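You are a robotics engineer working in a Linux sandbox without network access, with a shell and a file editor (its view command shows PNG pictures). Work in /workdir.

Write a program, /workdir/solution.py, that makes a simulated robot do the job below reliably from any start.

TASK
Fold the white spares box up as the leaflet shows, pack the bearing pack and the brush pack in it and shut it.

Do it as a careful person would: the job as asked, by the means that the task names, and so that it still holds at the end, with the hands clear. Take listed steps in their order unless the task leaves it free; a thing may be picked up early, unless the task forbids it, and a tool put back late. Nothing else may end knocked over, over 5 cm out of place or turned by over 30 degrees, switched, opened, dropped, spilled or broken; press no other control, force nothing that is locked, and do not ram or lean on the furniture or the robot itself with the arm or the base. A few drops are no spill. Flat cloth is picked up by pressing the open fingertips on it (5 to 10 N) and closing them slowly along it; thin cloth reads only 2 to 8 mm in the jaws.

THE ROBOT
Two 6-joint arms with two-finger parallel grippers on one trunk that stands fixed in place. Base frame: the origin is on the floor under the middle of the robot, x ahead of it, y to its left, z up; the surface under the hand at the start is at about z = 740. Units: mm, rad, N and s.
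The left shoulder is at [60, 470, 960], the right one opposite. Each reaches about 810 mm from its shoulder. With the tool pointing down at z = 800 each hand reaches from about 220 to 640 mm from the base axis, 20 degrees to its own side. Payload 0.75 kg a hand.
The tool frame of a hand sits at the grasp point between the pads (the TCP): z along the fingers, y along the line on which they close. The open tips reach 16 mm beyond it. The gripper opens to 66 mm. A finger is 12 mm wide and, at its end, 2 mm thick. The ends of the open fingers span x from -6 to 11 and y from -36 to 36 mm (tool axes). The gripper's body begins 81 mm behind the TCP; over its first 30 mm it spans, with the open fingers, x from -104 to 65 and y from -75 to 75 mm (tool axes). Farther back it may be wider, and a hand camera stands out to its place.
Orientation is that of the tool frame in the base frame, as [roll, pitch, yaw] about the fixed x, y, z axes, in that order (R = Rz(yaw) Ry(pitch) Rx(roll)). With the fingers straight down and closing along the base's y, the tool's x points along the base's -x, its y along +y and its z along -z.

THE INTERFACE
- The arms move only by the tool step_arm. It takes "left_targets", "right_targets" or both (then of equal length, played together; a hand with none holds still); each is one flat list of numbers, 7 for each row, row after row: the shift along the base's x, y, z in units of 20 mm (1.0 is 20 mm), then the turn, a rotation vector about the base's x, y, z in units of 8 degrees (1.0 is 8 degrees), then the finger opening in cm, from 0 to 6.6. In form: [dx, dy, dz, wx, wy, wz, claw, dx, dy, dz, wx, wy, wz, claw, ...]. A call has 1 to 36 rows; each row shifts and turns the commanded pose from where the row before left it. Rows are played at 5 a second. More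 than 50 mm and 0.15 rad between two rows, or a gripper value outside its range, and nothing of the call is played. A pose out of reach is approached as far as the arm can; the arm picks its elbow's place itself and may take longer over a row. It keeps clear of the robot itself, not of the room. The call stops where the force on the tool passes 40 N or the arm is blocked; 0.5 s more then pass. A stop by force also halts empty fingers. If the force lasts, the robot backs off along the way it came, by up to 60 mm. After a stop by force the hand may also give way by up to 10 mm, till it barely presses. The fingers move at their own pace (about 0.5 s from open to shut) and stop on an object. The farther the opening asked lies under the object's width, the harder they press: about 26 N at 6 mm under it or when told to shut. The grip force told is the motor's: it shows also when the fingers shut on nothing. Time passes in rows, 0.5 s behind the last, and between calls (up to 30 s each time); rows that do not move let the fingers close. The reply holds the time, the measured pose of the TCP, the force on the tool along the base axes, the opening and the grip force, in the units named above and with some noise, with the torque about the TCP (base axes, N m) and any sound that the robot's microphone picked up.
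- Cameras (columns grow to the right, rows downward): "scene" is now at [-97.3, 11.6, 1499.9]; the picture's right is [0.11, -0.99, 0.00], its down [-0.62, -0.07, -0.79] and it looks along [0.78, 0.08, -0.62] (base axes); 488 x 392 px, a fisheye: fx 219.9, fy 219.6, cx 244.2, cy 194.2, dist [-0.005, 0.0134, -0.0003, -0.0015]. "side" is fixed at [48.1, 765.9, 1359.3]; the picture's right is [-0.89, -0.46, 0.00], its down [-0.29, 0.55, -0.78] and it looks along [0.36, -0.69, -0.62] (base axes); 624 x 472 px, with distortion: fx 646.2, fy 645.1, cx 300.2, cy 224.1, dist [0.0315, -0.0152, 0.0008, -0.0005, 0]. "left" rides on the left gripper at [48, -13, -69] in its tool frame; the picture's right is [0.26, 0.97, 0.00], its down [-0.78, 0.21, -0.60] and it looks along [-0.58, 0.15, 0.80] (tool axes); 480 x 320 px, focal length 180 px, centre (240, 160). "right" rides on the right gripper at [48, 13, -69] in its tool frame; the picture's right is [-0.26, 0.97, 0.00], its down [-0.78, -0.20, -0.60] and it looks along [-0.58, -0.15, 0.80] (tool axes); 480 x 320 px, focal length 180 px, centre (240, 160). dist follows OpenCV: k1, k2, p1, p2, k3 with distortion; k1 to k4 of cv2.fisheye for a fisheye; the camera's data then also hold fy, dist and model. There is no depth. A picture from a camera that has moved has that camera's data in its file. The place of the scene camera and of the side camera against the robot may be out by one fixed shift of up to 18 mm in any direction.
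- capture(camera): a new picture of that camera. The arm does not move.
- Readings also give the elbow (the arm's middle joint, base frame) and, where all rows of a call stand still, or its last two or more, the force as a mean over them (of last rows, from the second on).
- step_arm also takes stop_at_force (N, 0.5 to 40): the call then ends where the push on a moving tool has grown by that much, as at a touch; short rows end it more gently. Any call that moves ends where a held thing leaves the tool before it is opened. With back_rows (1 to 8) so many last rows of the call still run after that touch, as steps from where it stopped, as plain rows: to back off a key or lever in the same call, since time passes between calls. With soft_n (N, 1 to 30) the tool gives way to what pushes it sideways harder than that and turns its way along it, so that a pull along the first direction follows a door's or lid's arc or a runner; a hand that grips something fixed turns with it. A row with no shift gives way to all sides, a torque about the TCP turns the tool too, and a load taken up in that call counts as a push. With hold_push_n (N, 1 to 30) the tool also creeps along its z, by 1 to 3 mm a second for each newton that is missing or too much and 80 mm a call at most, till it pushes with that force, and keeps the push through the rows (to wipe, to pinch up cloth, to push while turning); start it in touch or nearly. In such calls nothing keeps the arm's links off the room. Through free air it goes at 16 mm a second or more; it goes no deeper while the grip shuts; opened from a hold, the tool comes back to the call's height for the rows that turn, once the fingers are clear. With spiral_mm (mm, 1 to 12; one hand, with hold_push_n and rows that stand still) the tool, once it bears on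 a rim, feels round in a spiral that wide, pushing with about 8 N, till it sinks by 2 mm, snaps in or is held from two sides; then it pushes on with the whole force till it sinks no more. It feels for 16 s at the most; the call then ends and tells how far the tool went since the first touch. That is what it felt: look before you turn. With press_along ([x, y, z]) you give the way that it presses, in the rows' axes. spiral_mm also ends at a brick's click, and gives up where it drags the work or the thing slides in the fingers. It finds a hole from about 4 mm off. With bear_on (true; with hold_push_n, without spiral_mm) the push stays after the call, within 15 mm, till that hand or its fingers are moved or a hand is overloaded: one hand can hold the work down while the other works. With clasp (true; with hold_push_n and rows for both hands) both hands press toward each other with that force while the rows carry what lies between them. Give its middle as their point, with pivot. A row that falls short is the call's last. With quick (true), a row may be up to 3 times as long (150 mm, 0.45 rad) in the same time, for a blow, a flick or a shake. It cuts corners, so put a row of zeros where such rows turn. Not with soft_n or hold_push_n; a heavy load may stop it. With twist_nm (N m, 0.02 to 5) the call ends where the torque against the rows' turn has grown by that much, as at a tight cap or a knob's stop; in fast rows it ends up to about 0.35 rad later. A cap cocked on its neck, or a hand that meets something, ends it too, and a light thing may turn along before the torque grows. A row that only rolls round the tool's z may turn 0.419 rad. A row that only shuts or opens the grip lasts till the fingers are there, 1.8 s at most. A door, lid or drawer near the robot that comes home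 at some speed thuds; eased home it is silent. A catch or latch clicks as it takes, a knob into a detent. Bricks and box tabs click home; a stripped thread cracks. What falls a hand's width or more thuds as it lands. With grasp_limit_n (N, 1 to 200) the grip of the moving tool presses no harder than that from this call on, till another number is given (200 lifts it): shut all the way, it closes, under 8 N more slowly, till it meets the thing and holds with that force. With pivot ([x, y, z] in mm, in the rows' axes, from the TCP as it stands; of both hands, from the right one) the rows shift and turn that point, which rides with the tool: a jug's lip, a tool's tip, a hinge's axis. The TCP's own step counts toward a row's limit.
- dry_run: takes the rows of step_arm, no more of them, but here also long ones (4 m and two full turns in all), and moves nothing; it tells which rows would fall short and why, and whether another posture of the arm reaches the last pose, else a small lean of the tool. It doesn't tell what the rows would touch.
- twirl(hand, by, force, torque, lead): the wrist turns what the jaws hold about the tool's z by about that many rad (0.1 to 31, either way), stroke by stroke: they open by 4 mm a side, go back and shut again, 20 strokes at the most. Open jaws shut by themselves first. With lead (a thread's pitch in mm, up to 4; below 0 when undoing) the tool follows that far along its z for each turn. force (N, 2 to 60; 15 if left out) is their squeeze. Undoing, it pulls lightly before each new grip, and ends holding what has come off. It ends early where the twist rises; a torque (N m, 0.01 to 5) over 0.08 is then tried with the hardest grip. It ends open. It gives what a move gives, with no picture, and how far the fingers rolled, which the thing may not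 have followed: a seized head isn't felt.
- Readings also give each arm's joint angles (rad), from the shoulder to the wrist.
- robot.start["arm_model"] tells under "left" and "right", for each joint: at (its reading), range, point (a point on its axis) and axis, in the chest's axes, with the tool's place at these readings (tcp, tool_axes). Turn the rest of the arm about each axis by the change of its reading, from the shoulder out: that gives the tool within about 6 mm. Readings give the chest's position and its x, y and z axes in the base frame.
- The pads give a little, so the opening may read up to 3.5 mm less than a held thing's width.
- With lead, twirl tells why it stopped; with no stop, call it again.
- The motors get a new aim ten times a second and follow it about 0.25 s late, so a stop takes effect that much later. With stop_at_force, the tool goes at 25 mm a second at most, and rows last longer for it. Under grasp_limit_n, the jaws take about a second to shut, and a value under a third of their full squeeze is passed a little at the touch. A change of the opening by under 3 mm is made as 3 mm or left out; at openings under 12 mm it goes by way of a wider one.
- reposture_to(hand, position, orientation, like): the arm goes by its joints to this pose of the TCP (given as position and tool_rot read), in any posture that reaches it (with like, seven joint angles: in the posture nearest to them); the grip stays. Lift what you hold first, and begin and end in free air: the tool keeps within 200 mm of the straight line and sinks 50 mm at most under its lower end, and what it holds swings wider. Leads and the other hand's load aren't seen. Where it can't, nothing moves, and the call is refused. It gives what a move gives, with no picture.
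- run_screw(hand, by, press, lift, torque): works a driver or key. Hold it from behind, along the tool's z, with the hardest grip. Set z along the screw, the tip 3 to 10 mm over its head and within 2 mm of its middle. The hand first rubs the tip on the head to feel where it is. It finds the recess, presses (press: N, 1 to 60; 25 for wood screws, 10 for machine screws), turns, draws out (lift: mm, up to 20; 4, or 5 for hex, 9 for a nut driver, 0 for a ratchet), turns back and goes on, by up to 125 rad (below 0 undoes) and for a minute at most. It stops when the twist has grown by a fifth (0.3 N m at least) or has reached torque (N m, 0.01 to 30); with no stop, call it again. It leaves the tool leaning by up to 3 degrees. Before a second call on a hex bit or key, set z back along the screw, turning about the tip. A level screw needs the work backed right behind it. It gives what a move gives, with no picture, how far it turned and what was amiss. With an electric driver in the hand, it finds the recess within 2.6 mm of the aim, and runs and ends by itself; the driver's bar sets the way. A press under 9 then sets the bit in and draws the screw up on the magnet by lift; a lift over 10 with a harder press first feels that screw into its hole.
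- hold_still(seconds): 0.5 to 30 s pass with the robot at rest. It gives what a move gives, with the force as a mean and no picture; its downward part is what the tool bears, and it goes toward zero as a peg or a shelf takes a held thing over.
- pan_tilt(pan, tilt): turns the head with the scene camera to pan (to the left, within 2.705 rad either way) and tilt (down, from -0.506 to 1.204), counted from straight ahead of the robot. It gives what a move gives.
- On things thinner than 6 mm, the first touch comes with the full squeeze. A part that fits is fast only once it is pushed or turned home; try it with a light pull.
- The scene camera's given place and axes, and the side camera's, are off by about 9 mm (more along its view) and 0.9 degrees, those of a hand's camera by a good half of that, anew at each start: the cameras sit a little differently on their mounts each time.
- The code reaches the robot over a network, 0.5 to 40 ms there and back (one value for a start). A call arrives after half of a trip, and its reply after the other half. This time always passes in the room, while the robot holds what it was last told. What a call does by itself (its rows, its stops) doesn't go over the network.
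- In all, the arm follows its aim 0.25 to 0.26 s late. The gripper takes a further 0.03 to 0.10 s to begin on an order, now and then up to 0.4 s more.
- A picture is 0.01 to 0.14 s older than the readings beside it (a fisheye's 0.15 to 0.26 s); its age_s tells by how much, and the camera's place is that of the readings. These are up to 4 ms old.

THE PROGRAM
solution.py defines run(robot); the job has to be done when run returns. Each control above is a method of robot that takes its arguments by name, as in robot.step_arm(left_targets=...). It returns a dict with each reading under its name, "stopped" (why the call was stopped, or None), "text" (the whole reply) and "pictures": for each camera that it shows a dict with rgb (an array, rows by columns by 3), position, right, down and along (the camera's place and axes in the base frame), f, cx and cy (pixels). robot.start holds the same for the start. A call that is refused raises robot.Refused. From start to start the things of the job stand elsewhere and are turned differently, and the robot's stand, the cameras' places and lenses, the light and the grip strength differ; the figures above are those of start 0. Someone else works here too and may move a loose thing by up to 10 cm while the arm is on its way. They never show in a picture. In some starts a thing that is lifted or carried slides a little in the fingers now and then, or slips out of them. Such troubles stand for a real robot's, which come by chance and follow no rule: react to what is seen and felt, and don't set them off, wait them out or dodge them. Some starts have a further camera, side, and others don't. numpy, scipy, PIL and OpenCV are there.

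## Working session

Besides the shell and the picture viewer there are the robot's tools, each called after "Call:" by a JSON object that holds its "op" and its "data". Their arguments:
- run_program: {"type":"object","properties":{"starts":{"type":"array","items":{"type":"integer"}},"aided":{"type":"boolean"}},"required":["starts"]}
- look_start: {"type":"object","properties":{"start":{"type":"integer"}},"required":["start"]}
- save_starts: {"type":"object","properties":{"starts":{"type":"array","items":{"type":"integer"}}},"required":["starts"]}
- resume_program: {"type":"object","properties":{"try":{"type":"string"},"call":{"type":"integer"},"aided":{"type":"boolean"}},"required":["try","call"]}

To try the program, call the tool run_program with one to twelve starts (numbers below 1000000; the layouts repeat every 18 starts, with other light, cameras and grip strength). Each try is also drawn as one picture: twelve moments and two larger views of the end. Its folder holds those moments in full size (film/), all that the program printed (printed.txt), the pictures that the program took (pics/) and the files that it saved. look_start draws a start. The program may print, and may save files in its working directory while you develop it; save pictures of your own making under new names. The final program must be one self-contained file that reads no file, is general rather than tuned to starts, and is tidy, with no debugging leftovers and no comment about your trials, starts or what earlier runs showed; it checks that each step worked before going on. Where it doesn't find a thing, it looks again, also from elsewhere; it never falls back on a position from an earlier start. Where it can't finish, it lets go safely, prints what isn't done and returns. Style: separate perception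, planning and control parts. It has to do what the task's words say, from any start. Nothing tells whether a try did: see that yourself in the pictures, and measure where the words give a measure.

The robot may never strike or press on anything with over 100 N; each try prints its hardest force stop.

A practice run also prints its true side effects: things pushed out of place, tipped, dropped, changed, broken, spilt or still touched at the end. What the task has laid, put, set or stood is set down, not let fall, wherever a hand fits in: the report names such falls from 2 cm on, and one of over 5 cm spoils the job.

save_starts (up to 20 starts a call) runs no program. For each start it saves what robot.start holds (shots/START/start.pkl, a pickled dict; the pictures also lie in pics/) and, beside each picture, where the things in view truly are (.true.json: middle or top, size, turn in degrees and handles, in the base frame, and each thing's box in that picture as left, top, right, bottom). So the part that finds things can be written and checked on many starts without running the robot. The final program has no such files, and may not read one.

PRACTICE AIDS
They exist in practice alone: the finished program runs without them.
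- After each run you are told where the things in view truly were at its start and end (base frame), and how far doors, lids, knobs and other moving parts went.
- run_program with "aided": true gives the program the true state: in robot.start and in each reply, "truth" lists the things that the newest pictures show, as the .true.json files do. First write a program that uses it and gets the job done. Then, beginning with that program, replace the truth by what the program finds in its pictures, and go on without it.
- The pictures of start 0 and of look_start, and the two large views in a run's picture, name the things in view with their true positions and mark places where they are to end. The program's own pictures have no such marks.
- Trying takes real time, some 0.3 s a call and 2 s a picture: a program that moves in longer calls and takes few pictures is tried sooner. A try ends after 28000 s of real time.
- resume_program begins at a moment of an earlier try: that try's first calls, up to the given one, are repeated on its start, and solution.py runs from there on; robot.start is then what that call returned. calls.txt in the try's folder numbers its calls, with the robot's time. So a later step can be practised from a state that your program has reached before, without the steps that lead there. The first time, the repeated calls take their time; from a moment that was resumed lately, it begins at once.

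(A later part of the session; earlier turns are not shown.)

```bash
cd /workdir && cat src/d_planning.py
```

```text
# ------------------------------------------------------------------------------------------------
# Planning: manoeuvres, as lists of moves in the frame of the thing that is worked on
# ------------------------------------------------------------------------------------------------

DOWN = np.diag([-1.0, 1.0, -1.0])
RESTS = {"left": Waypoint(make_pose(DOWN, (300, 400, 1000)), push=np.zeros(3), by_joints=True, fixed=True),
         "right": Waypoint(make_pose(DOWN, (300, -400, 1000)), push=np.zeros(3), by_joints=True, fixed=True)}
CREASE_KEEPS = 0.595      # the share of a held fold that stays after the card has sprung back
CREASE_SECONDS = 8.0
FIRM, GENTLE = 200.0, 9.0
LOW_CARRY, HIGH_CARRY = 30.0, 75.0


class Move:
    """Waypoints for one hand or both, how to play them, and what has to hold after them."""

    free = False         # nothing is touched
    squeeze = None       # the limit of the grip
    sliding = False      # the jaws slide along what they touch, so they may lose it
    hard = False         # a hand presses so hard that the robot may cut the move short; that does no harm
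    when = None          # a test of the hands' readings; the move is left out if it fails
    exact = False        # the goal is insisted on
    trim = False         # the push is corrected by its reading
    wait = 0.0           # seconds to stay
    width = None         # the range that the opening has to be in
    lag = None           # how far the fingertips may fall short
    confirm = False      # the hand's camera checks that the box is still in its place

    def __init__(self, paths, **terms):
        self.paths = {side: path if isinstance(path, list) else [path] for side, path in paths.items()}
        vars(self).update(terms)


def by(side, path, **terms):
    return Move({side: path}, **terms)


def aim(tip, along, across, offset=0.0, flip=1, **terms):
    """The waypoint that has tip at offset from the middle between the fingertips, toward across."""
    pose = tip_pose(tip, along, np.multiply(across, flip, dtype=float))
    return Waypoint(pose @ make_pose(position=(0, -offset * flip, 0)), **terms)


def shifted(point, shift, **terms):
    return Waypoint(make_pose(point.pose[:3, :3], point.pose[:3, 3] + shift), **terms)


def slanted(toward, angle_deg):
    """The direction that is turned from straight down toward a level one."""
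    angle = np.radians(angle_deg)
    return np.sin(angle) * np.asarray(toward, float) - np.cos(angle) * Z


def approach(side, goal, grip, heights, way=Z, confirm=True):
    """Comes to the first height over a waypoint from anywhere, then sinks in stages."""
    hover = by(side, shifted(goal, way * heights[0], grip=grip, by_joints=True), free=True, confirm=confirm)
    return [hover] + [by(side, shifted(goal, way * height), free=True, lag=9) for height in heights[1:]]


def press_down(side, point, force):
    return [by(side, [point, Waypoint(push=-force / 2 * Z)], lag=9, trim=True),
            by(side, Waypoint(push=-force * Z, rows=2), trim=True)]


def leave(side, point, height=90.0, way=Z):
    return [by(side, [Waypoint(push=np.zeros(3)), shifted(point, way * height)], free=True)]


def pinch(side, width=None, squeeze=FIRM):
    return [by(side, [Waypoint(grip=0), Waypoint(rows=3)], squeeze=squeeze, width=width)]


def rest(side):
    return [by(side, RESTS[side], free=True)]


def other(side):
    return SIDES[1 - SIDES.index(side)]


def pinned(side, spot, along, across, work):
    """The work, done by one hand while the other presses the box onto the table."""
    tip = aim([*spot, 5], along, across)
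    return (approach(side, tip, 0, (95, 17, 5)) + press_down(side, tip, 16)
            + work + rest(other(side)) + leave(side, tip))


class Flap:
    """A flap that is folded up from the table: the hand for it, the place on its crease, and how far it may go."""

    def __init__(self, name, side, shift, lean_deg=0.0, pin=None, limit_deg=168.0):
        panel = PANELS[name]
        self.name, self.side, self.lean_deg, self.pin, self.limit_deg = name, side, lean_deg, pin, limit_deg
        self.depth, self.inward = panel.depth, -panel.outward
        self.origin = panel.hinge * [1, 1, 0] + Y * shift

    def place(self, inward, height):
        return self.origin + inward * self.inward + height * Z


FLOOR_PIN = ("right", (0, -65), (0.1, 0.8, -1), Y)
LID_PIN = ("right", (0, 150), (0, 0.6, -1), X)
FLAPS = {flap.name: flap for flap in (
    Flap("left side", "left", 58, 15, FLOOR_PIN, 150), Flap("right side", "left", 58, 22, FLOOR_PIN, 150),
    Flap("inner wall", "right", 0), Flap("lid flap", "left", 0, 20, LID_PIN),
    Flap("left lid wing", "left", 26, 15, LID_PIN), Flap("right lid wing", "left", 26, 15, LID_PIN))}


def lift_flap(flap, flip, tilt_deg, top_deg):
    """Presses beside the crease with one finger, nips the flap's edge with the other and tilts it up."""
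    side, span = flap.side, min(66.0, flap.depth + 10)

    def nip(angle_deg, width, **terms):
        along = slanted(-flap.inward, angle_deg)
        return aim(flap.place(6.5, 4.5), along, flap.inward, width / 2, flip, **terms)

    level = nip(tilt_deg, span, rows=2)
    return approach(side, level, span, (80, 20, 7)) + press_down(side, level, 18) + [
        by(side, [nip(tilt_deg, span - 4, grip=span - 14, drag=-Z), Waypoint(rows=3)], squeeze=GENTLE),
        by(side, nip(tilt_deg + 4, span - 4, rows=8)),
        by(side, nip(top_deg, span - 4 - top_deg / 10, rows=10), wait=3),
        by(side, [nip(top_deg - 10, 66, grip=66, rows=4), nip(0, 66, rows=5)])] + leave(side, nip(0, 66))


def fold_flap(flap, flip, now_deg, top_deg):
    """Pushes a lifted flap over with the outer finger and keeps it there till the crease has set."""
    def behind(angle_deg, bias=3.0):
        cos, sin = np.cos(np.radians(angle_deg)), np.sin(np.radians(angle_deg))
        if angle_deg <= 90:
            inward, height = (bias - flap.depth) * cos - 1.5 * sin, max(flap.depth * sin - 17, 1)
        else:
            inward, height = (17 - flap.depth) * cos - 1.5 * sin, (flap.depth - 17) * sin - 1.5 * cos
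        return aim(flap.place(inward, height + 3.5), slanted(-Y, flap.lean_deg), flap.inward, -33, flip, speed=8)

    def arc(first, last, bias=3.0):
        return [behind(angle, bias) for angle in np.linspace(first, last, int(abs(last - first) / 8) + 2)]

    side, first = flap.side, min(max(now_deg - 8, 20), 75)
    back = arc(top_deg, min(CREASE_KEEPS * top_deg - 12, 75), -6)
    return pinned(*flap.pin, approach(side, shifted(behind(first), 4 * Z - 13 * flap.inward), 66, (85, 0)) + [
        by(side, arc(first, top_deg), exact=True, wait=CREASE_SECONDS), by(side, back)] + leave(side, back[-1]))


def on_panel(name, angles, spot, along, flip, **terms):
    """The waypoint that pinches a panel at a spot of the flat blank, with the fingers along it."""
    pose = panel_poses(angles)[name] @ tip_pose([*spot, BOARD / 2], [*along, 0], Z * flip)
    return Waypoint(pose, **terms)


def turn_ear(name, flip, now_deg, top_deg):
    """Takes an ear from above and turns it into the box, far enough for it to stay square."""
    panel = PANELS[name]
    out, end = np.sign(panel.hinge[:2])
    side = "left" if end > 0 else "right"

    def held(angle_deg, **terms):
        return on_panel(name, {panel.parent: 87, name: angle_deg}, (115 * out, 118.3 * end), (-out, 0), flip, **terms)

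    def arc(first, last):
        return [held(angle) for angle in np.linspace(first, last, int(abs(last - first) / 7) + 2)[1:]]

    square = CREASE_KEEPS * top_deg + 3
    work = approach(side, held(now_deg), 36, (80, 0)) + pinch(side, (0.5, 6)) + [
        by(side, arc(now_deg, top_deg), wait=CREASE_SECONDS, width=(0.5, 6)),
        by(side, arc(top_deg, square)), by(side, Waypoint(grip=24, rows=3))] + leave(side, held(square), 75)
    return pinned(other(side), (0, -112 * end), (0.1, 0.5 * end, -1), Y, work)


ROLL_X = 42.0


def across_front(y, z, tilt_deg, offset, **terms):
    """A waypoint of the hand that works on the front wall; it leans forward by the tilt."""
    return aim((ROLL_X, y, z), slanted(Y, tilt_deg), Y, offset, **terms)


def raise_front_wall():
    """Slips the outer finger under the lifted inner wall and brings the front wall upright."""
    def outer(y, z, tilt_deg):
        return across_front(y, z + 1.5, tilt_deg, -33, speed=8)

    push = [outer(-165, 5, 45), outer(-150, 12, 45), outer(-138, 22, 45), outer(-122, 36, 42),
            outer(-102, 44, 38), outer(-84, 45, 33)]
    return approach("right", outer(-213, 6, 45), 66, (85, 24, 4)) + [
        by("right", outer(-200, 6, 45), free=True), by("right", push, wait=5),
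        by("right", [outer(-102, 44, 33), outer(-130, 45, 33)]), by("right", outer(-175, 115, 33), free=True)]


def roll_inner_wall(now):
    """One finger strokes the inner wall over the ears and down while the other backs the front wall."""
    def stroke(front, top, inner, out, high, push=(0, 0)):
        poses = panel_poses({"front wall": max(front, now["front wall"] - 5), "wall top": max(top, now["wall top"]),
                             "inner wall": max(inner, min(now["inner wall"] - 5, 95))})
        stroking = apply(poses["inner wall"], [0, -143.4 - out, -1.5])[1:]
        span = stroking - apply(poses["front wall"], [0, -81.6 - high, -1])[1:]
        tilt_deg, width = min(np.degrees(np.arctan2(span[1], span[0])), 60), np.linalg.norm(span)
        return across_front(*stroking, tilt_deg, width / 2, grip=width, speed=5, push=np.array([0, *push], float))

    first = stroke(0, 0, 0, 34, 48)
    strokes = [
        [first, stroke(68, 3, 28, 38, 48), stroke(84, 8, 38, 42, 48), stroke(85, 12, 60, 44, 45)],
        [stroke(85, 13, 80, 45, 42), stroke(86, 14, 95, 46, 38, (0, -3))],
        [stroke(86, 15, 110, 46, 34, (-2, -7)), stroke(85, 20, 120, 46, 30, (-3, -10))],
        [stroke(83, 32, 122, 46, 26, (0, -9)), Waypoint(rows=8)],
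        across_front(-64, 28, 0, 13, grip=26, push=-4 * Z, speed=5),
        across_front(-68, 28, 0, 9, grip=18, push=np.zeros(3), speed=5)]
    both_walls = [across_front(-78.2, 26, 0, 0, grip=0, rows=3), Waypoint(rows=6)]
    unjam = [across_front(-75, 14, -8, 0, grip=28, speed=6), Waypoint(grip=0), Waypoint(rows=6),
             across_front(-77, 14, 10, 0, rows=10), Waypoint(rows=3)]
    return (approach("right", first, first.grip, (60, 12), unit(Z / 2 - Y), confirm=False)
            + [by("right", path, sliding=True) for path in strokes]
            + [by("right", both_walls, sliding=True, squeeze=GENTLE)]
            + [by("right", unjam, sliding=True, when=lambda hands: hands["right"].width > 17)] * 3
            + [by("right", both_walls, sliding=True, width=(7.5, 17), lag=18)])


def press_tabs():
    """Presses on the wall's top, while the right hand holds the walls together, till the tabs click."""
    def unlocked(side, path, **terms):
        return by(side, path, when=lambda hands: not hands.clicked, sliding=True, **terms)

    def squeezed(limit):
        return unlocked("right", Waypoint(grip=0, rows=6), squeeze=limit, hard=True)

    along = slanted(turn(-Z * 0.26) @ X, 28)
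    aside = by("left", aim((-110, 30, 130), along, X, grip=0, by_joints=True), free=True)
    beside = by("left", aim((-68, -45, 88), along, X), free=True)
    moves = [aside, beside]
    for y in (-77.5, -74.5, -80.5):
        top = aim((-55, y, 62), along, X)
        moves += [unlocked("left", shifted(top, -along * 18, push=np.zeros(3)), free=True), squeezed(GENTLE),
                  unlocked("left", shifted(top, -along * 8), free=True)]
        moves += [unlocked("left", [shifted(top, along * force / 6, push=-force * Z, rows=3), Waypoint(rows=3)],
                           hard=True) for force in (10, 17, 23)]
        moves += [squeezed(FIRM), squeezed(GENTLE), unlocked("right", Waypoint(grip=12.5), hard=True, wait=2)]
    moves += [by("left", Waypoint(push=-17 * Z, rows=2), hard=True), by("right", Waypoint(grip=30, rows=3), hard=True),
              by("left", Waypoint(push=-22 * Z, rows=2), hard=True, wait=4)]
    return moves + leave("left", aim((-55, -75, 62), along, X), 16, -along) + [beside, aside] + rest("left")


def close_front(now):
    """Raises the front wall, rolls the inner wall over and presses its tabs into the floor."""
    along = slanted(-Y, 25)
    clamp, loose = (aim((x, 25, 28), along, X) for x in (-81.5, -85.5))
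    moves = approach("left", loose, 45, (90, 35, 0), -along) + [
        by("left", [clamp.changed(grip=0), Waypoint(rows=3)], squeeze=FIRM, width=(0.5, 6)),
        by("left", Waypoint(push=-12 * Z, rows=2))]
    if now["front wall"] < 32:
        moves += raise_front_wall()
        now = {**now, "front wall": 43}
    moves += roll_inner_wall(now)
    moves += [by("left", [Waypoint(push=np.zeros(3)), Waypoint(grip=30, rows=3)])] + leave("left", clamp, 80)
    moves += press_tabs() + [by("right", Waypoint(grip=66, rows=3))]
    return moves + leave("right", across_front(-78.2, 24, 0, 0))


def from_behind(y, z, rise_deg, **terms):
    return aim((0, y, z), slanted(-Y, 90 - rise_deg), X, **terms)


def on_lid(wall_deg, lid_deg, out=138.0, **terms):
    """The shut left fingers against the lid's outside, this far out from its crease."""
    angles = {"back wall": wall_deg, "lid": lid_deg}
    pose = panel_poses(angles)["lid"]
    rise = np.interp(wall_deg + lid_deg, [33, 90, 130], [22, 40, 50])
    corner = 6 * np.sqrt(1 - (slanted(-Y, 90 - rise) @ pose[:3, 2]) ** 2)
    return from_behind(*apply(pose, (0, 136.5 + out, -corner))[1:], rise, **terms)


def behind_lid(wall_deg):
    """Brings the left fingers under a lid that slants up."""
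    under = on_lid(max(wall_deg - 10, 13), 0)
    far = shifted(under, 55 * Y)
    return [by("left", from_behind(*(tip_of(far.pose)[1:] + [15, 100]), 50, grip=0, by_joints=True), free=True),
            by("left", far, free=True), by("left", shifted(under, 0), free=True)]


def raise_back_wall(now):
    """Lifts the lid by its flap to break the back wall's crease, then stands the wall up from behind."""
    def held(wall_deg, flap_deg, out=0.0, pull=0.0, **terms):
        point = on_panel("lid flap", {"back wall": wall_deg, "lid flap": flap_deg}, (0, 312 + out), (0, -1), -1)
        return shifted(point, pull * slanted(Y, 90 + wall_deg), **terms)

    work, wall = [], now["back wall"]
    if wall < 17:
        first = min(now["lid flap"] - 3, 67)
        work += [by("left", held(wall, first, 70, grip=30, by_joints=True), free=True, confirm=True),
                 by("left", held(wall, first), free=True, lag=9)] + pinch("left", (0.5, 6))
        lift = [held(angle, first - angle / 5, pull=3) for angle in np.linspace(wall, 62, 11)[1:]]
        work += [by("left", lift, wait=6),
                 by("left", [held(angle, first - angle / 5, pull=1) for angle in np.linspace(56, 26, 5)]),
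                 by("left", held(24, first - 3, grip=30, rows=3)), by("left", held(24, first - 3, 50), free=True)]
        wall = 23
    up = [on_lid(angle, 8, 132, speed=15) for angle in np.linspace(wall - 3, 90, 10)] + [on_lid(90, 14)]
    down = [on_lid(angle, 0) for angle in (80, 65, 50, 34)]
    work += behind_lid(wall) + [by("left", up, wait=CREASE_SECONDS, lag=9), by("left", down),
                                by("left", [shifted(down[-1], 60 * Y), shifted(down[-1], 70 * Y + 110 * Z)], free=True)]
    return pinned("right", (0, 15), (0, 0.37, -1), X, work)


def shut_lid(now):
    """One hand lowers the lid; the other keeps the box from sliding, then steers the flap in behind the front wall."""
    def at(y, z, **terms):
        return aim((0, y, z), (0, 1, -0.6), Z, **terms)

    def on_flap(flap_deg):
        pose = panel_poses({"back wall": 90, "lid": 61, "lid flap": flap_deg})["lid flap"]
        return at(*apply(pose, (0, 330, -1.5))[1:], speed=8)

    def lowered(lid_deg, **terms):
        return on_lid(90, lid_deg, 125, speed=8, **terms)

    wall = now["back wall"]
    moves = behind_lid(wall) + [
        by("right", at(-130, 130, grip=0, by_joints=True), free=True),
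        by("right", at(-105, 48), free=True), by("right", at(-85.5, 44, speed=8), free=True),
        by("left", [on_lid(angle, 8, 130, speed=15) for angle in np.linspace(wall - 3, 90, 7)], lag=9),
        by("left", [lowered(angle) for angle in (15, 28, 40, 46)], lag=7),
        by("left", [lowered(angle) for angle in (52, 57, 61)], lag=7, wait=3),
        by("right", [at(-125, 60), at(-130, 130)], free=True), by("right", on_flap(42), free=True),
        by("right", [on_flap(angle) for angle in (60, 75, 90, 105)])]
    moves += [Move({"left": lowered(angle), "right": at(y, z, speed=6)})
              for angle, y, z in ((67, -58, 78), (72, -55, 68), (75, -50, 67), (80, -58, 66))]
    moves += [by("right", [at(-95, 68), at(-130, 100)], free=True)] + rest("right")
    home = [lowered(85), lowered(90.5, push=-4 * Z), Waypoint(rows=3)]
    return moves + [by("left", home, wait=CREASE_SECONDS)] + leave("left", lowered(90))


def press_lid(side, flip):
    tip = aim((0, -50, 58), slanted(Y if side == "right" else -Y, 15), X, flip=flip)
    return approach(side, tip, 0, (90, 30)) + [
        by(side, [tip.changed(speed=5), Waypoint(push=-5 * Z, rows=3)], wait=CREASE_SECONDS)] + leave(side, tip)


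def slide_blank(side, spot, flip, motion):
    """Presses on the flat blank with the open fingertips and drags it by a motion of its frame."""
    start = aim([*spot, 4.5], -Z, X, flip=flip)
    end = Waypoint(motion @ start.pose, speed=8)
    way = end.pose[:3, 3] - start.pose[:3, 3] + 1e-3 * X
    end = end.changed(push=5 * unit(way) - 12 * Z, drag=unit(way) - Z / 2)
    return approach(side, start, 66, (80, 16, 5)) + press_down(side, start, 12) + [by(side, end)] + leave(side, end)


def carry_box(side, spot, flip, motion):
    """Takes the box by a side wall and draws it over the table by a motion of its frame."""
    held, loose = (aim((x, spot[1], 30), -Z, X, flip=flip) for x in (spot[0], spot[0] * 1.03))
    end = Waypoint(motion @ held.pose, speed=12)
    return approach(side, loose, 40, (80, 0)) + [
        by(side, [held.changed(grip=0), Waypoint(rows=3)], squeeze=FIRM, width=(0.5, 6)),
        by(side, shifted(end, Z, speed=12), width=(0.5, 6)),
        by(side, end.changed(grip=34, rows=3))] + leave(side, end, 80)


def over_pack(pose, hold, height, **terms):
    """The right hand over a pack. The hold is the tool's lean along the pack, and its flip."""
    lean_deg, flip = hold
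    return aim(pose[:3, 3] + height * Z, slanted(pose[:3, 0], lean_deg), pose[:3, 1], flip=flip, **terms)


def hover_over(pose, hold):
    grasp = over_pack(pose, hold, 7)
    return [by("right", shifted(grasp, -133 * grasp.pose[:3, 2], grip=66, by_joints=True), free=True)]


def holding(name):
    """The range of openings at which the jaws hold a pack."""
    return PACK_SIZES[name][1] - 5, PACK_SIZES[name][1] + 3


def set_pack(name, way, end, hold, height):
    """Carries a pack along a way, then to a height over its end, and sets it down there."""
    release = over_pack(end, hold, 6.5)
    return [by("right", way + [shifted(release, height * Z)], free=True, width=holding(name)),
            by("right", shifted(release, 20 * Z, speed=20), free=True, width=holding(name), lag=9),
            by("right", release.changed(speed=7)),
            by("right", Waypoint(grip=PACK_SIZES[name][1] + 7, rows=2))] + leave("right", release, 110)


def move_pack(name, start, end, hold, height):
    """Takes a pack by its long sides, carries it low, lifts it to a height near its end and sets it down."""
    grasp = over_pack(start, hold, 7)
    step = step_between(grasp.pose, over_pack(end, hold, 7).pose)
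    near = Waypoint(nudged(grasp.pose, step * max(1 - 200 / np.linalg.norm(step[:3]), 0)))
    return [by("right", shifted(grasp, -30 * grasp.pose[:3, 2]), free=True, lag=9),
            by("right", grasp.changed(speed=7), free=True, lag=9), *pinch("right", holding(name)),
            by("right", shifted(grasp, LOW_CARRY * Z, speed=15), free=True, width=holding(name)),
            *set_pack(name, [shifted(near, LOW_CARRY * Z), shifted(near, height * Z)], end, hold, height)]


# ------------------------------------------------------------------------------------------------
# Planning: whether a manoeuvre can be done, where to do it, and where to look from
# ------------------------------------------------------------------------------------------------

STAND = np.array([[[-300, -700, 780], [190, 700, 830]],
                  *([shoulder - [60, 60, 130], shoulder + [60, 60, 60]] for shoulder in SHOULDERS.values())])
LONGEST_REACH = 596.0


class Planner:
    """Tries manoeuvres out on the model. A margin is in mm, or in hundredths of a rad for a joint."""

    def __init__(self, hands):
        self.hands, self.table = hands, None

    def joint_margin(self, side, q):
        reach = np.linalg.norm(arm_chain(side, q)[2][3] - SHOULDERS[side])
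        travel = np.minimum(q - JOINT_LOW, JOINT_HIGH - q).min()
        return min(LONGEST_REACH - reach, 100 * travel - 8, 100 * abs(q[4]) - 30)

    def hand(self, side, q, grip):
        """The tool's pose, the hand's blocks, points on them, and points along the forearm."""
        pose, _, joints = arm_chain(side, q + self.hands[side].calibration[:6])
        blocks = hand_blocks(side, grip)
        forearm = joints[2] + np.linspace(0, 1, 12)[:, None] * (joints[3] - joints[2])
        return pose, blocks, apply(pose, block_points(blocks)).reshape(-1, 3), forearm

    def room_margin(self, hand):
        _, _, points, forearm = hand
        margins = [outside_blocks(STAND, points).min() - 10, outside_blocks(STAND, forearm).min() - 40]
        return min(*margins, self.table.room_behind(points - 0.6 * (points[:, 2:] - TABLE_Z) * X) - 10)

    @staticmethod
    def gap_between(first, second):
        if np.linalg.norm(first[0][:3, 3] - second[0][:3, 3]) > 420:
            return np.inf
        gaps = []
        for (pose, blocks, _, _), (_, _, points, forearm) in ((first, second), (second, first)):
            gaps += [outside_blocks(blocks, apply(inverse(pose), points)).min(),
                     outside_blocks(blocks, apply(inverse(pose), forearm)).min() - 58]
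        return min(gaps)

    def margin(self, moves, frame, enough=0.0):
        """The least margin of the moves, played from the rests; gives up once it is under enough."""
        state = {side: (self.hands[side].joints_for(RESTS[side].pose), 66.0) for side in SIDES}
        least, stages = np.inf, []
        for move in moves:
            for side, path in move.paths.items():
                for point in path:
                    first, grip = state[side]
                    q = first if point.pose is None else self.hands[side].joints_for(
                        point.placed(frame).pose, None if point.by_joints else first)
                    if q is None or not point.by_joints and np.abs(q - first).max() > 2:
                        return -np.inf
                    least = min(least, self.joint_margin(side, q))
                    if point.push is not None and point.push[2] < -5:
                        least = min(least, tip_of(tool_pose(side, q))[0] - self.table.near - 12)
                    if least < enough:
                        return least
                    for share in (0.15, 0.4, 0.7, 0.85, 1) if point.by_joints else (1,):
                        state[side] = (between(first, q, share), grip if point.grip is None else point.grip)
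                        stages.append((side, dict(state)))
        for side, state in stages:
            moving, still = (self.hand(name, *state[name]) for name in (side, other(side)))
            least = min(least, self.room_margin(moving), self.gap_between(moving, still) - 4)
            if least < enough:
                break
        return least

    def choose(self, variants, frame, enough=0.0):
        """The first of these manoeuvres that has enough margin, or None."""
        return next((moves for moves in variants if self.margin(moves, frame, enough) >= enough), None)

    def pack_hold(self, name, start, ends, height):
        """The most upright way to hold a pack that reaches one of the ends, and that end."""
        for enough in (10.0, 0.0):
            for lean_deg, end, flip in itertools.product((0, 8, -8, 16, -16, 24, -24, 32, -32), ends, (1, -1)):
                hold, end = (lean_deg, flip), turned_like(end, start)
                moves = hover_over(start, hold) + move_pack(name, start, end, hold, height)
                if self.margin(moves, np.eye(4), enough) >= enough:
                    return hold, end
        raise Failure(f"the {name} is out of reach")

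    def stands_well(self, box, needs, spare=0.0):
        """Whether the box is on the table with these points of it, and clear of what stands there."""
        support = apply(box.pose, [(*point, 0) for point in [(-55, -80), (-55, 80), *needs]])
        return (support[:, 0].min() >= self.table.near + spare
                and self.table.room_behind(np.vstack(box.corners())) >= 10 + spare)

    def station(self, variants, box, wish, needs, yaws_deg):
        """The box's pose nearest to the wished place at which one of the manoeuvres goes with ease."""
        shifts = sorted(itertools.product(range(-30, 136, 15), range(-120, 121, 15), yaws_deg),
                        key=lambda s: s[0] ** 2 + s[1] ** 2 + (3 * (s[2] - yaws_deg[0])) ** 2)
        for enough in (8.0, 3.0):
            for x, y, yaw_deg in shifts:
                pose = flat_pose(wish[0] + x, wish[1] + y, np.radians(yaw_deg), box.pose[2, 3])
                if self.stands_well(Box(pose, box.angles), needs, enough) and self.choose(variants, pose, enough):
                    return pose
        return None

    def viewpoints(self, side, distances, leans_deg, rolls_deg, focus, swing_deg=0.0):
        """Tool poses whose camera has the focus in the middle of what the fingers leave free."""
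        heading = np.arctan2(*(focus - SHOULDERS[side])[1::-1])
        sight = CAMERA_MOUNTS[side][:3, :3] @ unit([0, -85, 180])
        for distance, lean, roll in itertools.product(distances, leans_deg, rolls_deg):
            rotation = (turn(Z * heading) @ turn(-Y * np.radians(lean)) @ turn(X * np.radians(swing_deg))
                        @ turn(Z * np.radians(roll)) @ DOWN)
            yield make_pose(rotation, focus - rotation @ (CAMERA_MOUNTS[side][:3, 3] + distance * sight))

    def good_viewpoints(self, choices, box, targets):
        """The safe ones of these (side, tool pose); first those that show most of the targets, and largest."""
        def worth(choice):
            side, pose = choice
            local = apply(inverse(pose @ CAMERA_MOUNTS[side]), targets)
            across, down = (local[:, :2] / np.maximum(local[:, 2:], 1) * 180).T
            free = (np.abs(across) < 230) & (down > -152) & (down < np.interp(np.abs(across), [70, 170], [-28, 5]))
            return (free / np.linalg.norm(local, axis=1) ** 0.5).sum()

        rim = box.rim_points()
        for side, pose in sorted(choices, key=worth, reverse=True):
            q = self.hands[side].joints_for(pose)
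            if q is not None and self.joint_margin(side, q) > 5:
                hand = self.hand(side, q, 66)
                if self.room_margin(hand) > 20 and outside_blocks(hand[1], apply(inverse(pose), rim)).min() > 45 \
                        and tip_of(pose)[2] > TABLE_Z + 65:
                    yield side, pose
```

```bash
cd /workdir && cat src/e_job.py
```

```text
# ------------------------------------------------------------------------------------------------
# The job: looking, acting and checking, step by step
# ------------------------------------------------------------------------------------------------

HEAD_PAN, HEAD_TILT = 0.15, 0.85
# For each look at the flat blank: the distance, the tool's lean, swing and roll, and the spot on the blank.
CALIBRATION_LOOKS = ((350, 5, 0, 60, 30), (260, 12, 0, 50, 60), (220, 30, 20, -60, -60), (220, 30, -20, -10, 100),
                     (210, 5, 15, 40, -100), (210, 35, 0, 80, 0), (190, 10, -15, 10, -80))
PACK_PLACES = {"bearing pack": -16.0, "brush pack": 39.0}
LOCKED_FOLDS = {"front wall": 90, "wall top": 87, "inner wall": 92, "left side": 90, "right side": 89,
                "left front ear": 90, "right front ear": 90}
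NIP_TILTS = (-2.8, -1.8, -3.8, -2.8, -1.0, -4.6)
TRIES = 6


class Job:
    def __init__(self, robot):
        self.robot = robot
        self.hands = Hands(robot)
        self.planner = Planner(self.hands)
        self.box = None
        self.locked = {}
        self.trail = 3.0
        self.scene_pose = None

    # Moving

    def play(self, move, frame):
        """Plays a move, given in this frame; where sliding jaws lose what they touch, it is taken up again."""
        paths = {side: [point.placed(frame) for point in path] for side, path in move.paths.items()}
        options = {"grasp_limit_n": move.squeeze} if move.squeeze else None
        for _ in range(TRIES):
            if self.hands.move(move.free, options, **paths):
                return
            if not (move.sliding and self.hands.lost_hold):
                break
        if not move.hard:
            raise Failure("a move was stopped")

    def perform(self, moves, frame=None):
        """Plays a manoeuvre, given in this frame or else in the box's, and checks it move by move."""
        for move in moves:
            if move.when and not move.when(self.hands):
                continue
            self.play(move, self.box.pose if frame is None else frame)
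            for side in move.paths:
                arm = self.hands[side]
                if move.exact:
                    arm.settle_aim(0.8)
                    self.hands.close_in(side)
                if move.lag and arm.lag > move.lag:
                    raise Failure(f"the {side} hand met something")
                if move.width and not move.width[0] <= arm.width <= move.width[1]:
                    raise Failure(f"the {side} hand doesn't hold what it should")
                if move.trim:
                    arm.trim_push()
                if move.confirm:
                    self.confirm(side)
            if move.wait:
                self.hands.wait(move.wait)

    def go_to_rest(self, *sides):
        for side in sorted(sides, key=lambda side: -tip_of(self.hands[side].target)[2]):
            if np.linalg.norm(step_between(self.hands[side].target, RESTS[side].pose)) > 3:
                self.perform(rest(side), np.eye(4))

    def draw_back(self, side):
        """Opens the jaws where they hold something, and takes the hand to its rest by the first way that is free."""
        arm = self.hands[side]
        if tip_of(arm.pose)[2] < TABLE_Z + 230:
            opening = 66 if arm.width > 6 else arm.width + 16 if arm.width > 0.5 else 0
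            self.hands.move(False, **{side: Waypoint(grip=opening, rows=3)})
            arm.restart()
            along, home = arm.pose[:3, 2], unit((SHOULDERS[side] - arm.pose[:3, 3]) * [1, 1, 0])
            for way in (unit(Z - along) * 100, -along * 80, Z * 70, Z * 40 + home * 60):
                point = shifted(Waypoint(arm.pose), way)
                if arm.joints_for(point.pose, arm.q) is not None and self.hands.move(**{side: point}):
                    break
        self.go_to_rest(side)

    def let_go(self):
        """Takes the pressure off and draws the hands back, the upper one first."""
        self.hands.move(False, **{side: Waypoint(push=np.zeros(3), rows=2) for side in SIDES})
        for side in 2 * sorted(SIDES, key=lambda side: -tip_of(self.hands[side].pose)[2]):
            with contextlib.suppress(Failure):
                self.draw_back(side)

    def try_to(self, action):
        """Runs an action; where it fails, lets go and gives the reason."""
        try:
            action()
        except Failure as failure:
            self.let_go()
            return failure
        return None

    # Looking

    def view(self, camera):
        picture = self.robot.capture(camera=camera)["pictures"][camera]
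        pose = self.scene_pose
        if camera != "scene":
            pose = true_camera_pose(camera, self.hands[camera].q, self.hands[camera].calibration)
        view = View(picture, pose, self.planner.table)
        if self.scene_pose is None:
            return view
        view.balance_on(self.box)
        for side in SIDES:
            blocks = hand_blocks(side, self.hands[side].width)
            view.blank_out(apply(self.hands[side].pose, block_points(blocks[5:] if side == camera else blocks)))
        return view

    def view_from(self, choices, targets):
        """A view of the targets from the best of these (side, tool pose) that a hand gets to, and that hand."""
        for side, pose in itertools.islice(self.planner.good_viewpoints(choices, self.box, targets), 0, 15, 5):
            self.go_to_rest(other(side))
            moves = [by(side, Waypoint(pose, 66, by_joints=True), free=True)]
            if self.try_to(lambda: self.perform(moves, np.eye(4))) is None:
                return self.view(side), side
        raise Failure("no hand gets a view of the box")

    def find_blank(self):
        """Looks for the flat blank with the head, turning it further if need be."""
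        start = Box(flat_pose(420, 100, 0, TABLE_Z))
        for pan in (HEAD_PAN, HEAD_PAN + 0.5, HEAD_PAN - 0.5):
            self.robot.pan_tilt(pan=pan, tilt=HEAD_TILT)
            view = self.view("scene")
            self.box, match = find_box(view, start, np.radians(np.arange(-180, 180, 4)))
            if match > 0.45:
                self.planner.table = Table(view, self.box)
                return
        raise Failure("the flat box isn't to be seen")

    def sight_blank(self, side, look, first, doubt):
        """Shows the blank to a hand's camera; gives the sighting, or None if the blank doesn't fit."""
        distance, lean, swing, roll, spot = look
        sign = 1 if side == "left" else -1
        foci = [apply(self.box.pose, (x, spot + 40 * sign + y, 0))
                for x in (-90, -40, 10) for y in range(-160, 161, 40)]
        choices = [(side, pose) for focus in foci
                   for pose in self.planner.viewpoints(side, [distance], [lean], [roll * sign], focus, swing * sign)]
        try:
            view, box = self.view_from(choices, self.box.rim_points())[0], self.box
        except Failure:
            return None
        if first:
            box = find_box(view, box, yaw_of(box.pose) + np.radians(np.arange(-15, 16, 3)))[0]
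        fit = Fit([view], box, 1e-3, {}, 14 if first else 8)
        if not fit.good(doubt):
            return None
        return side, self.hands[side].q.copy(), inverse(box.pose) @ view.pose, fit.camera_information()

    def calibrate_arms(self, doubt):
        """Learns where the hands truly are from looks at the flat blank; tells if it lay still."""
        self.find_blank()
        before, sightings = self.box.pose, []
        for side in SIDES:
            for look in CALIBRATION_LOOKS:
                sighting = self.sight_blank(side, look, all(seen[0] != side for seen in sightings), doubt)
                if sighting:
                    sightings.append(sighting)
                    pose, calibrations, misses = calibrate(
                        sightings, self.box.pose, {name: self.hands[name].calibration for name in SIDES})
                    self.box = Box(pose)
                    for name in SIDES:
                        self.hands[name].calibration = calibrations[name]
            self.go_to_rest(side)
        known = self.box
        self.find_blank()
        moved = np.linalg.norm(step_between(before, self.box.pose) * [1, 1, 1, 100, 100, 100]) > 12
        if moved or any(sum(seen[0] == side for seen in sightings) < 4 for side in SIDES) or misses.max() > 12:
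            return False
        view = self.view("scene")
        view.pose = nudged(view.pose, np.r_[known.pose[:3, 3] - self.box.pose[:3, 3], 0, 0, 0])
        self.box = known
        Fit([view], known, 1e-3, {}, 6)
        self.scene_pose = view.pose
        view.balance_on(known)
        self.planner.table = Table(view, known)
        return True

    def get_bearings(self):
        self.hands.move(**{side: RESTS[side].changed(grip=66) for side in SIDES})
        if not any(self.calibrate_arms(doubt) for doubt in (0.4, 0.55, 0.7)):
            raise Failure("the hands' cameras can't make out the flat box")

    def close_view(self, names, sides=SIDES, distances=(250, 320)):
        """A view of the box from one of these hands, with the named panels well in it, and that hand."""
        everything = self.box.rim_points()
        special = self.box.rim_points(names) if names else everything
        targets = np.vstack([everything[::3], special[np.linspace(0, len(special) - 1, 200).astype(int)]])
        choices = [(side, pose) for side in sides for pose in self.planner.viewpoints(
            side, distances, (0, 12, 24, 36), range(-180, 180, 20), targets.mean(0))]
        return self.view_from(choices, targets)

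    def fit_box(self, views, unsure, place_spread):
        """Fits the box to the views; unsure gives a range for each fold that may lie anywhere in it.

        Gives the fit, and how clearly the least clear of those folds is seen.
        """
        spreads = {**dict.fromkeys(self.loose_folds(), 2.5), **dict.fromkeys(unsure, 4.0)}
        box, lead = self.box, np.inf
        for _ in range(2):
            box = before = Box(Fit(views, box, place_spread, spreads, 0.4 * len(views)).box.pose, box.angles)
            if unsure:
                angles, lead = best_folds(views, box, unsure)
                box = box.folded(angles)
            if all(abs(box.angles[name] - before.angles[name]) < 10 for name in unsure):
                break
        return Fit(views, box, 4, spreads, 0.4 * len(views)), lead

    def loose_folds(self):
        return [name for name, angle in self.box.angles.items() if angle and name not in self.locked]

    def look(self, unsure=None, thorough=False):
        """Brings the box's place and folds up to date; searches the table if it isn't where it was."""
        unsure = {name: limits for name, limits in (unsure or {}).items() if name not in self.locked}
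        for attempt in range(3):
            if attempt:
                self.go_to_rest(*SIDES)
                view = self.view("scene")
                self.box = find_box(view, self.box, yaw_of(self.box.pose) + np.radians(np.arange(-48, 49, 4)))[0]
                self.box = Box(self.fit_box([view], unsure, 8)[0].box.pose, self.box.angles)
            view, side = self.close_view(list(unsure), distances=(250 + 40 * attempt, 320 + 40 * attempt))
            fit, lead = self.fit_box([view], unsure, 12)
            if fit.agreeing > fit.opposing and (thorough or lead < 20 or not fit.good()):
                self.box = Box(fit.box.pose, self.box.angles)
                fit, lead = self.fit_box([view, self.close_view(list(unsure), [other(side)])[0]], unsure, 5)
            if fit.good(0.4 + 0.15 * attempt):
                self.box = fit.box
                return
        raise Failure("the box can't be made out")

    def confirm(self, side):
        """Checks from a hovering hand that the box is still in its place, and corrects that place."""
        view, spreads = self.view(side), dict.fromkeys(self.loose_folds(), 1.5)
        camera = view.pose
        for place_spread in (2.5, 6):
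            view.pose = camera
            fit = Fit([view], self.box, place_spread, spreads, 0.7)
            if fit.good() or place_spread < 6 and fit.opposing <= max(15, 1.5 * fit.agreeing):
                break
        else:
            raise Failure("the box isn't where it was")
        if fit.good() and self.hands[side].grip > 20:
            spot = np.r_[tip_of(self.hands[side].pose)[:2], TABLE_Z]
            self.box = Box(fit.seen_from(view, camera, spot), self.box.angles)

    def locate_pack(self, name):
        """A pack's rough pose, from the head or else from the right hand flown over the table."""
        table = self.planner.table
        bounds = (table.near - 60, table.right - 20), (760, 450)
        self.go_to_rest(*SIDES)
        pose = find_pack(self.view("scene"), name, *bounds, 3.0)
        for y in (-300, -150, 0):
            if pose is None:
                self.perform([by("right", aim((360, y, 980), slanted(X, 12), X, grip=66, by_joints=True), free=True)],
                             np.eye(4))
                pose = find_pack(self.view("right"), name, *bounds, 2.0)
        if pose is None:
            raise Failure(f"the {name} isn't to be seen")
        return pose

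    # Placing the box

    def raised_sides(self):
        """The x of each side wall that stands up."""
        return [PANELS[name].hinge[0] for name in ("left side", "right side") if self.box.angles[name] > 70]

    def shift_box(self, goal):
        """Carries the box toward a pose, or drags it and learns how far it trails the fingertips."""
        spots, manoeuvre = [(x, y) for x in self.raised_sides() for y in (0, 35, -35)], carry_box
        way = unit(goal[:3, 3] - self.box.pose[:3, 3] + 1e-3 * X)
        if not spots:
            spots, manoeuvre = [(0, 40), (0, -40), (-40, 60), (40, 60), (-40, -60), (40, -60)], slide_blank
            goal = nudged(goal, np.r_[self.trail * way, 0, 0, 0])
        for share in (1, 0.5):
            motion = nudged(np.eye(4), share * step_between(np.eye(4), inverse(self.box.pose) @ goal))
            moves = self.planner.choose((manoeuvre(side, spot, flip, motion) for spot in spots
                                         for side in SIDES for flip in (1, -1)), self.box.pose, 3)
            if moves:
                break
        else:
            raise Failure("the box is out of reach")
        self.go_to_rest(other(next(iter(moves[0].paths))))
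        failure = self.try_to(lambda: self.perform(moves))
        expected = self.box.pose if failure else self.box.pose @ motion
        self.box = Box(expected, self.box.angles)
        self.look()
        if manoeuvre is slide_blank and not failure:
            self.trail = np.clip((expected[:3, 3] - self.box.pose[:3, 3]) @ way, 0, 20)

    def work(self, variants, wish, needs=()):
        """Does one of the manoeuvres, after bringing the box to where that is possible."""
        for _ in range(TRIES):
            moves = self.planner.stands_well(self.box, needs) and self.planner.choose(variants, self.box.pose)
            if moves:
                self.go_to_rest(other(next(iter(moves[0].paths))))
                return self.perform(moves)
            yaw_deg = np.degrees(yaw_of(self.box.pose))
            goal = None if self.raised_sides() else self.planner.station(variants, self.box, wish, needs, [yaw_deg])
            if goal is None:
                goal = self.planner.station(variants, self.box, wish, needs, [0, 10, -10, 20, -20, 30, -30])
            if goal is None:
                raise Failure("there is no place on the table where the hands can do it")
            self.try_to(self.clear_packs)
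            self.shift_box(goal)
        raise Failure("the box doesn't get to its place")

    def achieve(self, what, done, attempt, unsure):
        """Repeats an attempt till a look shows that it has worked."""
        trouble = "it didn't stay"
        for count in range(TRIES):
            if done():
                return
            trouble = self.try_to(lambda: attempt(count)) or trouble
            self.look(unsure)
            if unsure and not done():
                self.look(unsure, thorough=True)
        if not done():
            raise Failure(f"{what}: {trouble}")

    # The steps

    def lift(self, name, wish, top_deg=45, least_deg=12):
        flap = FLAPS[name]
        edge = flap.place(15 - flap.depth, 0)[:2]

        def attempt(count):
            top = top_deg - self.box.angles[name] / 2
            self.work([lift_flap(flap, flip, NIP_TILTS[count], top) for flip in self.flips(flap)], wish, [edge])
            self.box = self.box.folded({name: top_deg / 2})

        self.achieve(f"the {name} doesn't lift", lambda: self.box.angles[name] > least_deg, attempt, {name: (0, 51)})

    @staticmethod
    def flips(flap):
        return (-1, 1) if flap.inward[0] < 0 else (1, -1)

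    def fold(self, name, wish, wanted_deg, slack_deg):
        flap, top = FLAPS[name], wanted_deg / CREASE_KEEPS

        def attempt(count):
            nonlocal top
            now = self.box.angles[name]
            if now > wanted_deg / 2:
                top = min(top + (wanted_deg - now - 3) / CREASE_KEEPS, flap.limit_deg)
            self.work([fold_flap(flap, flip, now, top) for flip in self.flips(flap)], wish)
            ears = {ear: -7 for ear, panel in PANELS.items() if panel.parent == name}
            self.box = self.box.folded({name: wanted_deg, **ears})

        self.lift(name, wish)
        self.achieve(f"the {name} doesn't stay up", lambda: self.box.angles[name] > wanted_deg - slack_deg,
                     attempt, {name: (0, 111)})

    def fold_ear(self, name, wish, wanted_deg):
        def attempt(count):
            flips = (1, -1) if "front" in name else (-1, 1)
            top = wanted_deg / CREASE_KEEPS + 4 * count
            self.work([turn_ear(name, flip, self.box.angles[name], top) for flip in flips], wish)
            self.box = self.box.folded({name: wanted_deg})

        self.achieve(f"the {name} doesn't stay in", lambda: self.box.angles[name] > wanted_deg - 8,
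                     attempt, {name: (-51, 111)})

    def fold_front(self):
        def attempt(count):
            self.hands.clicked = False
            try:
                self.work([close_front(self.box.angles)], (400, 25))
            finally:
                if self.hands.clicked:
                    self.locked = LOCKED_FOLDS
                    self.box = self.box.folded(LOCKED_FOLDS)

        self.achieve("the front wall doesn't lock", lambda: self.locked, attempt,
                     {"front wall": (0, 92), "inner wall": (8, 112)})

    def fold_back_wall(self):
        def attempt(count):
            self.work([raise_back_wall(self.box.angles)], (385, -30))
            self.box = self.box.folded({"back wall": 41, "lid": 4})

        self.achieve("the back wall doesn't come up", lambda: self.box.angles["back wall"] > 30,
                     attempt, {"back wall": (0, 66), "lid": (-9, 45)})

    def fold_box(self):
        for side in SIDES:
            self.fold(f"{side} side", (400, 85), 86, 10)
        self.lift("inner wall", (400, -30), 52, 20)
        for side in SIDES:
            self.fold_ear(f"{side} front ear", (400, -30), 89)
        for side in SIDES:
            self.fold_ear(f"{side} back ear", (400, 30), 92)
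        self.fold_front()
        self.fold("lid flap", (392, -130), 69, 7)
        for side in SIDES:
            self.fold(f"{side} lid wing", (392, -130), 93, 4)
        self.fold_back_wall()

    def carry_pack(self, name, pose, goals, height):
        """Follows a pack with the right hand's camera till it lies under the hand, then moves it to a goal."""
        for _ in range(TRIES):
            hold, goal = self.planner.pack_hold(name, pose, goals, height)
            self.perform(hover_over(pose, hold), np.eye(4))
            seen = find_pack(self.view("right"), name, pose[:2, 3] - 170, pose[:2, 3] + 170, 1.0, pose[2, 3])
            if seen is None:
                raise Failure(f"the {name} isn't where it was")
            step, pose = step_between(pose, turned_like(seen, pose)), turned_like(seen, pose)
            if np.linalg.norm(step[:3]) < 14 and abs(step[5]) < 0.2:
                try:
                    return self.perform(move_pack(name, pose, goal, hold, height), np.eye(4))
                except Failure:
                    self.put_back(name, pose, hold, height)
                    raise
        raise Failure(f"the {name} doesn't lie still")

    def put_back(self, name, pose, hold, height):
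        """Sets a pack that is still in the jaws down where it came from."""
        arm, (least, most) = self.hands["right"], holding(name)
        if arm.grip < least < arm.width < most:
            up = shifted(Waypoint(arm.pose), max(TABLE_Z + height + 7 - tip_of(arm.pose)[2], 0) * Z)
            self.perform(set_pack(name, [up], pose, hold, height), np.eye(4))

    def clear_packs(self):
        """Lays the packs aside where they would be in the way of the folding."""
        table = self.planner.table
        if self.box.angles["back wall"] > 30:
            return
        aside = max(table.right + 80, -370)
        places = [flat_pose(x, aside, yaw, TABLE_Z)
                  for x in np.arange(max(table.near + 70, 320), 610, 35) for yaw in (0, -0.4, 0.4)]
        for _ in range(2 * TRIES):
            poses = {name: self.locate_pack(name) for name in PACK_SIZES}
            waiting = [name for name in poses if poses[name][1, 3] > aside + 45]
            if not waiting:
                return
            name = min(waiting, key=lambda name: poses[name][0, 3])
            pose, (second,) = poses.pop(name), poses.values()
            free = [place for place in places if np.linalg.norm(place[:2, 3] - second[:2, 3]) > 120]
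            self.try_to(lambda: self.carry_pack(name, pose, free, LOW_CARRY))
        raise Failure("the packs can't be laid aside")

    def is_packed(self, name):
        """Whether a pack lies on the box's floor; where it is at the box, a hand looks closer."""
        pose, middle = self.locate_pack(name), self.box.pose[:2, 3]
        if np.linalg.norm(pose[:2, 3] - middle) < 130:
            closer = find_pack(self.close_view(["floor"])[0], name, middle - 130, middle + 130, 1.5, TABLE_Z + BOARD)
            pose = pose if closer is None else closer
        corners = apply(inverse(self.box.pose) @ pose, cuboid_corners(PACK_SIZES[name]))
        return np.abs(corners[:, :2]).max() < 70

    def pack(self, name):
        def attempt(count):
            pose = self.locate_pack(name)
            goal = self.box.pose @ flat_pose(0, PACK_PLACES[name], 0, BOARD)
            self.carry_pack(name, pose, [goal], HIGH_CARRY)

        self.achieve(f"the {name} doesn't get into the box", lambda: self.is_packed(name), attempt, {})

    def lid_angle(self):
        return self.box.angles["back wall"] + self.box.angles["lid"]

    def shut(self):
        def attempt(count):
            if self.lid_angle() > 160:
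                self.work([press_lid(side, flip) for side in SIDES for flip in (1, -1)], (385, -30))
            else:
                self.work([shut_lid(self.box.angles)], (385, -30))
            self.box = self.box.folded({"back wall": 88, "lid": 93, "lid flap": 88})

        self.achieve("the lid doesn't stay shut", lambda: self.lid_angle() > 169, attempt,
                     {"back wall": (36, 92), "lid": (-4, 96)})

    def stages(self):
        return [("finding the box", self.get_bearings), ("laying the packs aside", self.clear_packs),
                ("folding the box", self.fold_box),
                *((f"packing the {name}", lambda name=name: self.pack(name)) for name in PACK_SIZES),
                ("shutting the box", self.shut), ("drawing the hands back", lambda: self.go_to_rest(*SIDES))]

    def do_all(self):
        stages = self.stages()
        for index, (_, stage) in enumerate(stages):
            try:
                stage()
            except (Failure, self.robot.Refused) as failure:
                print(f"Not done: {', '.join(name for name, _ in stages[index:])} ({failure}).")
                self.let_go()
                return
        print("The box is folded, packed and shut.")


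def run(robot):
    Job(robot).do_all()
```

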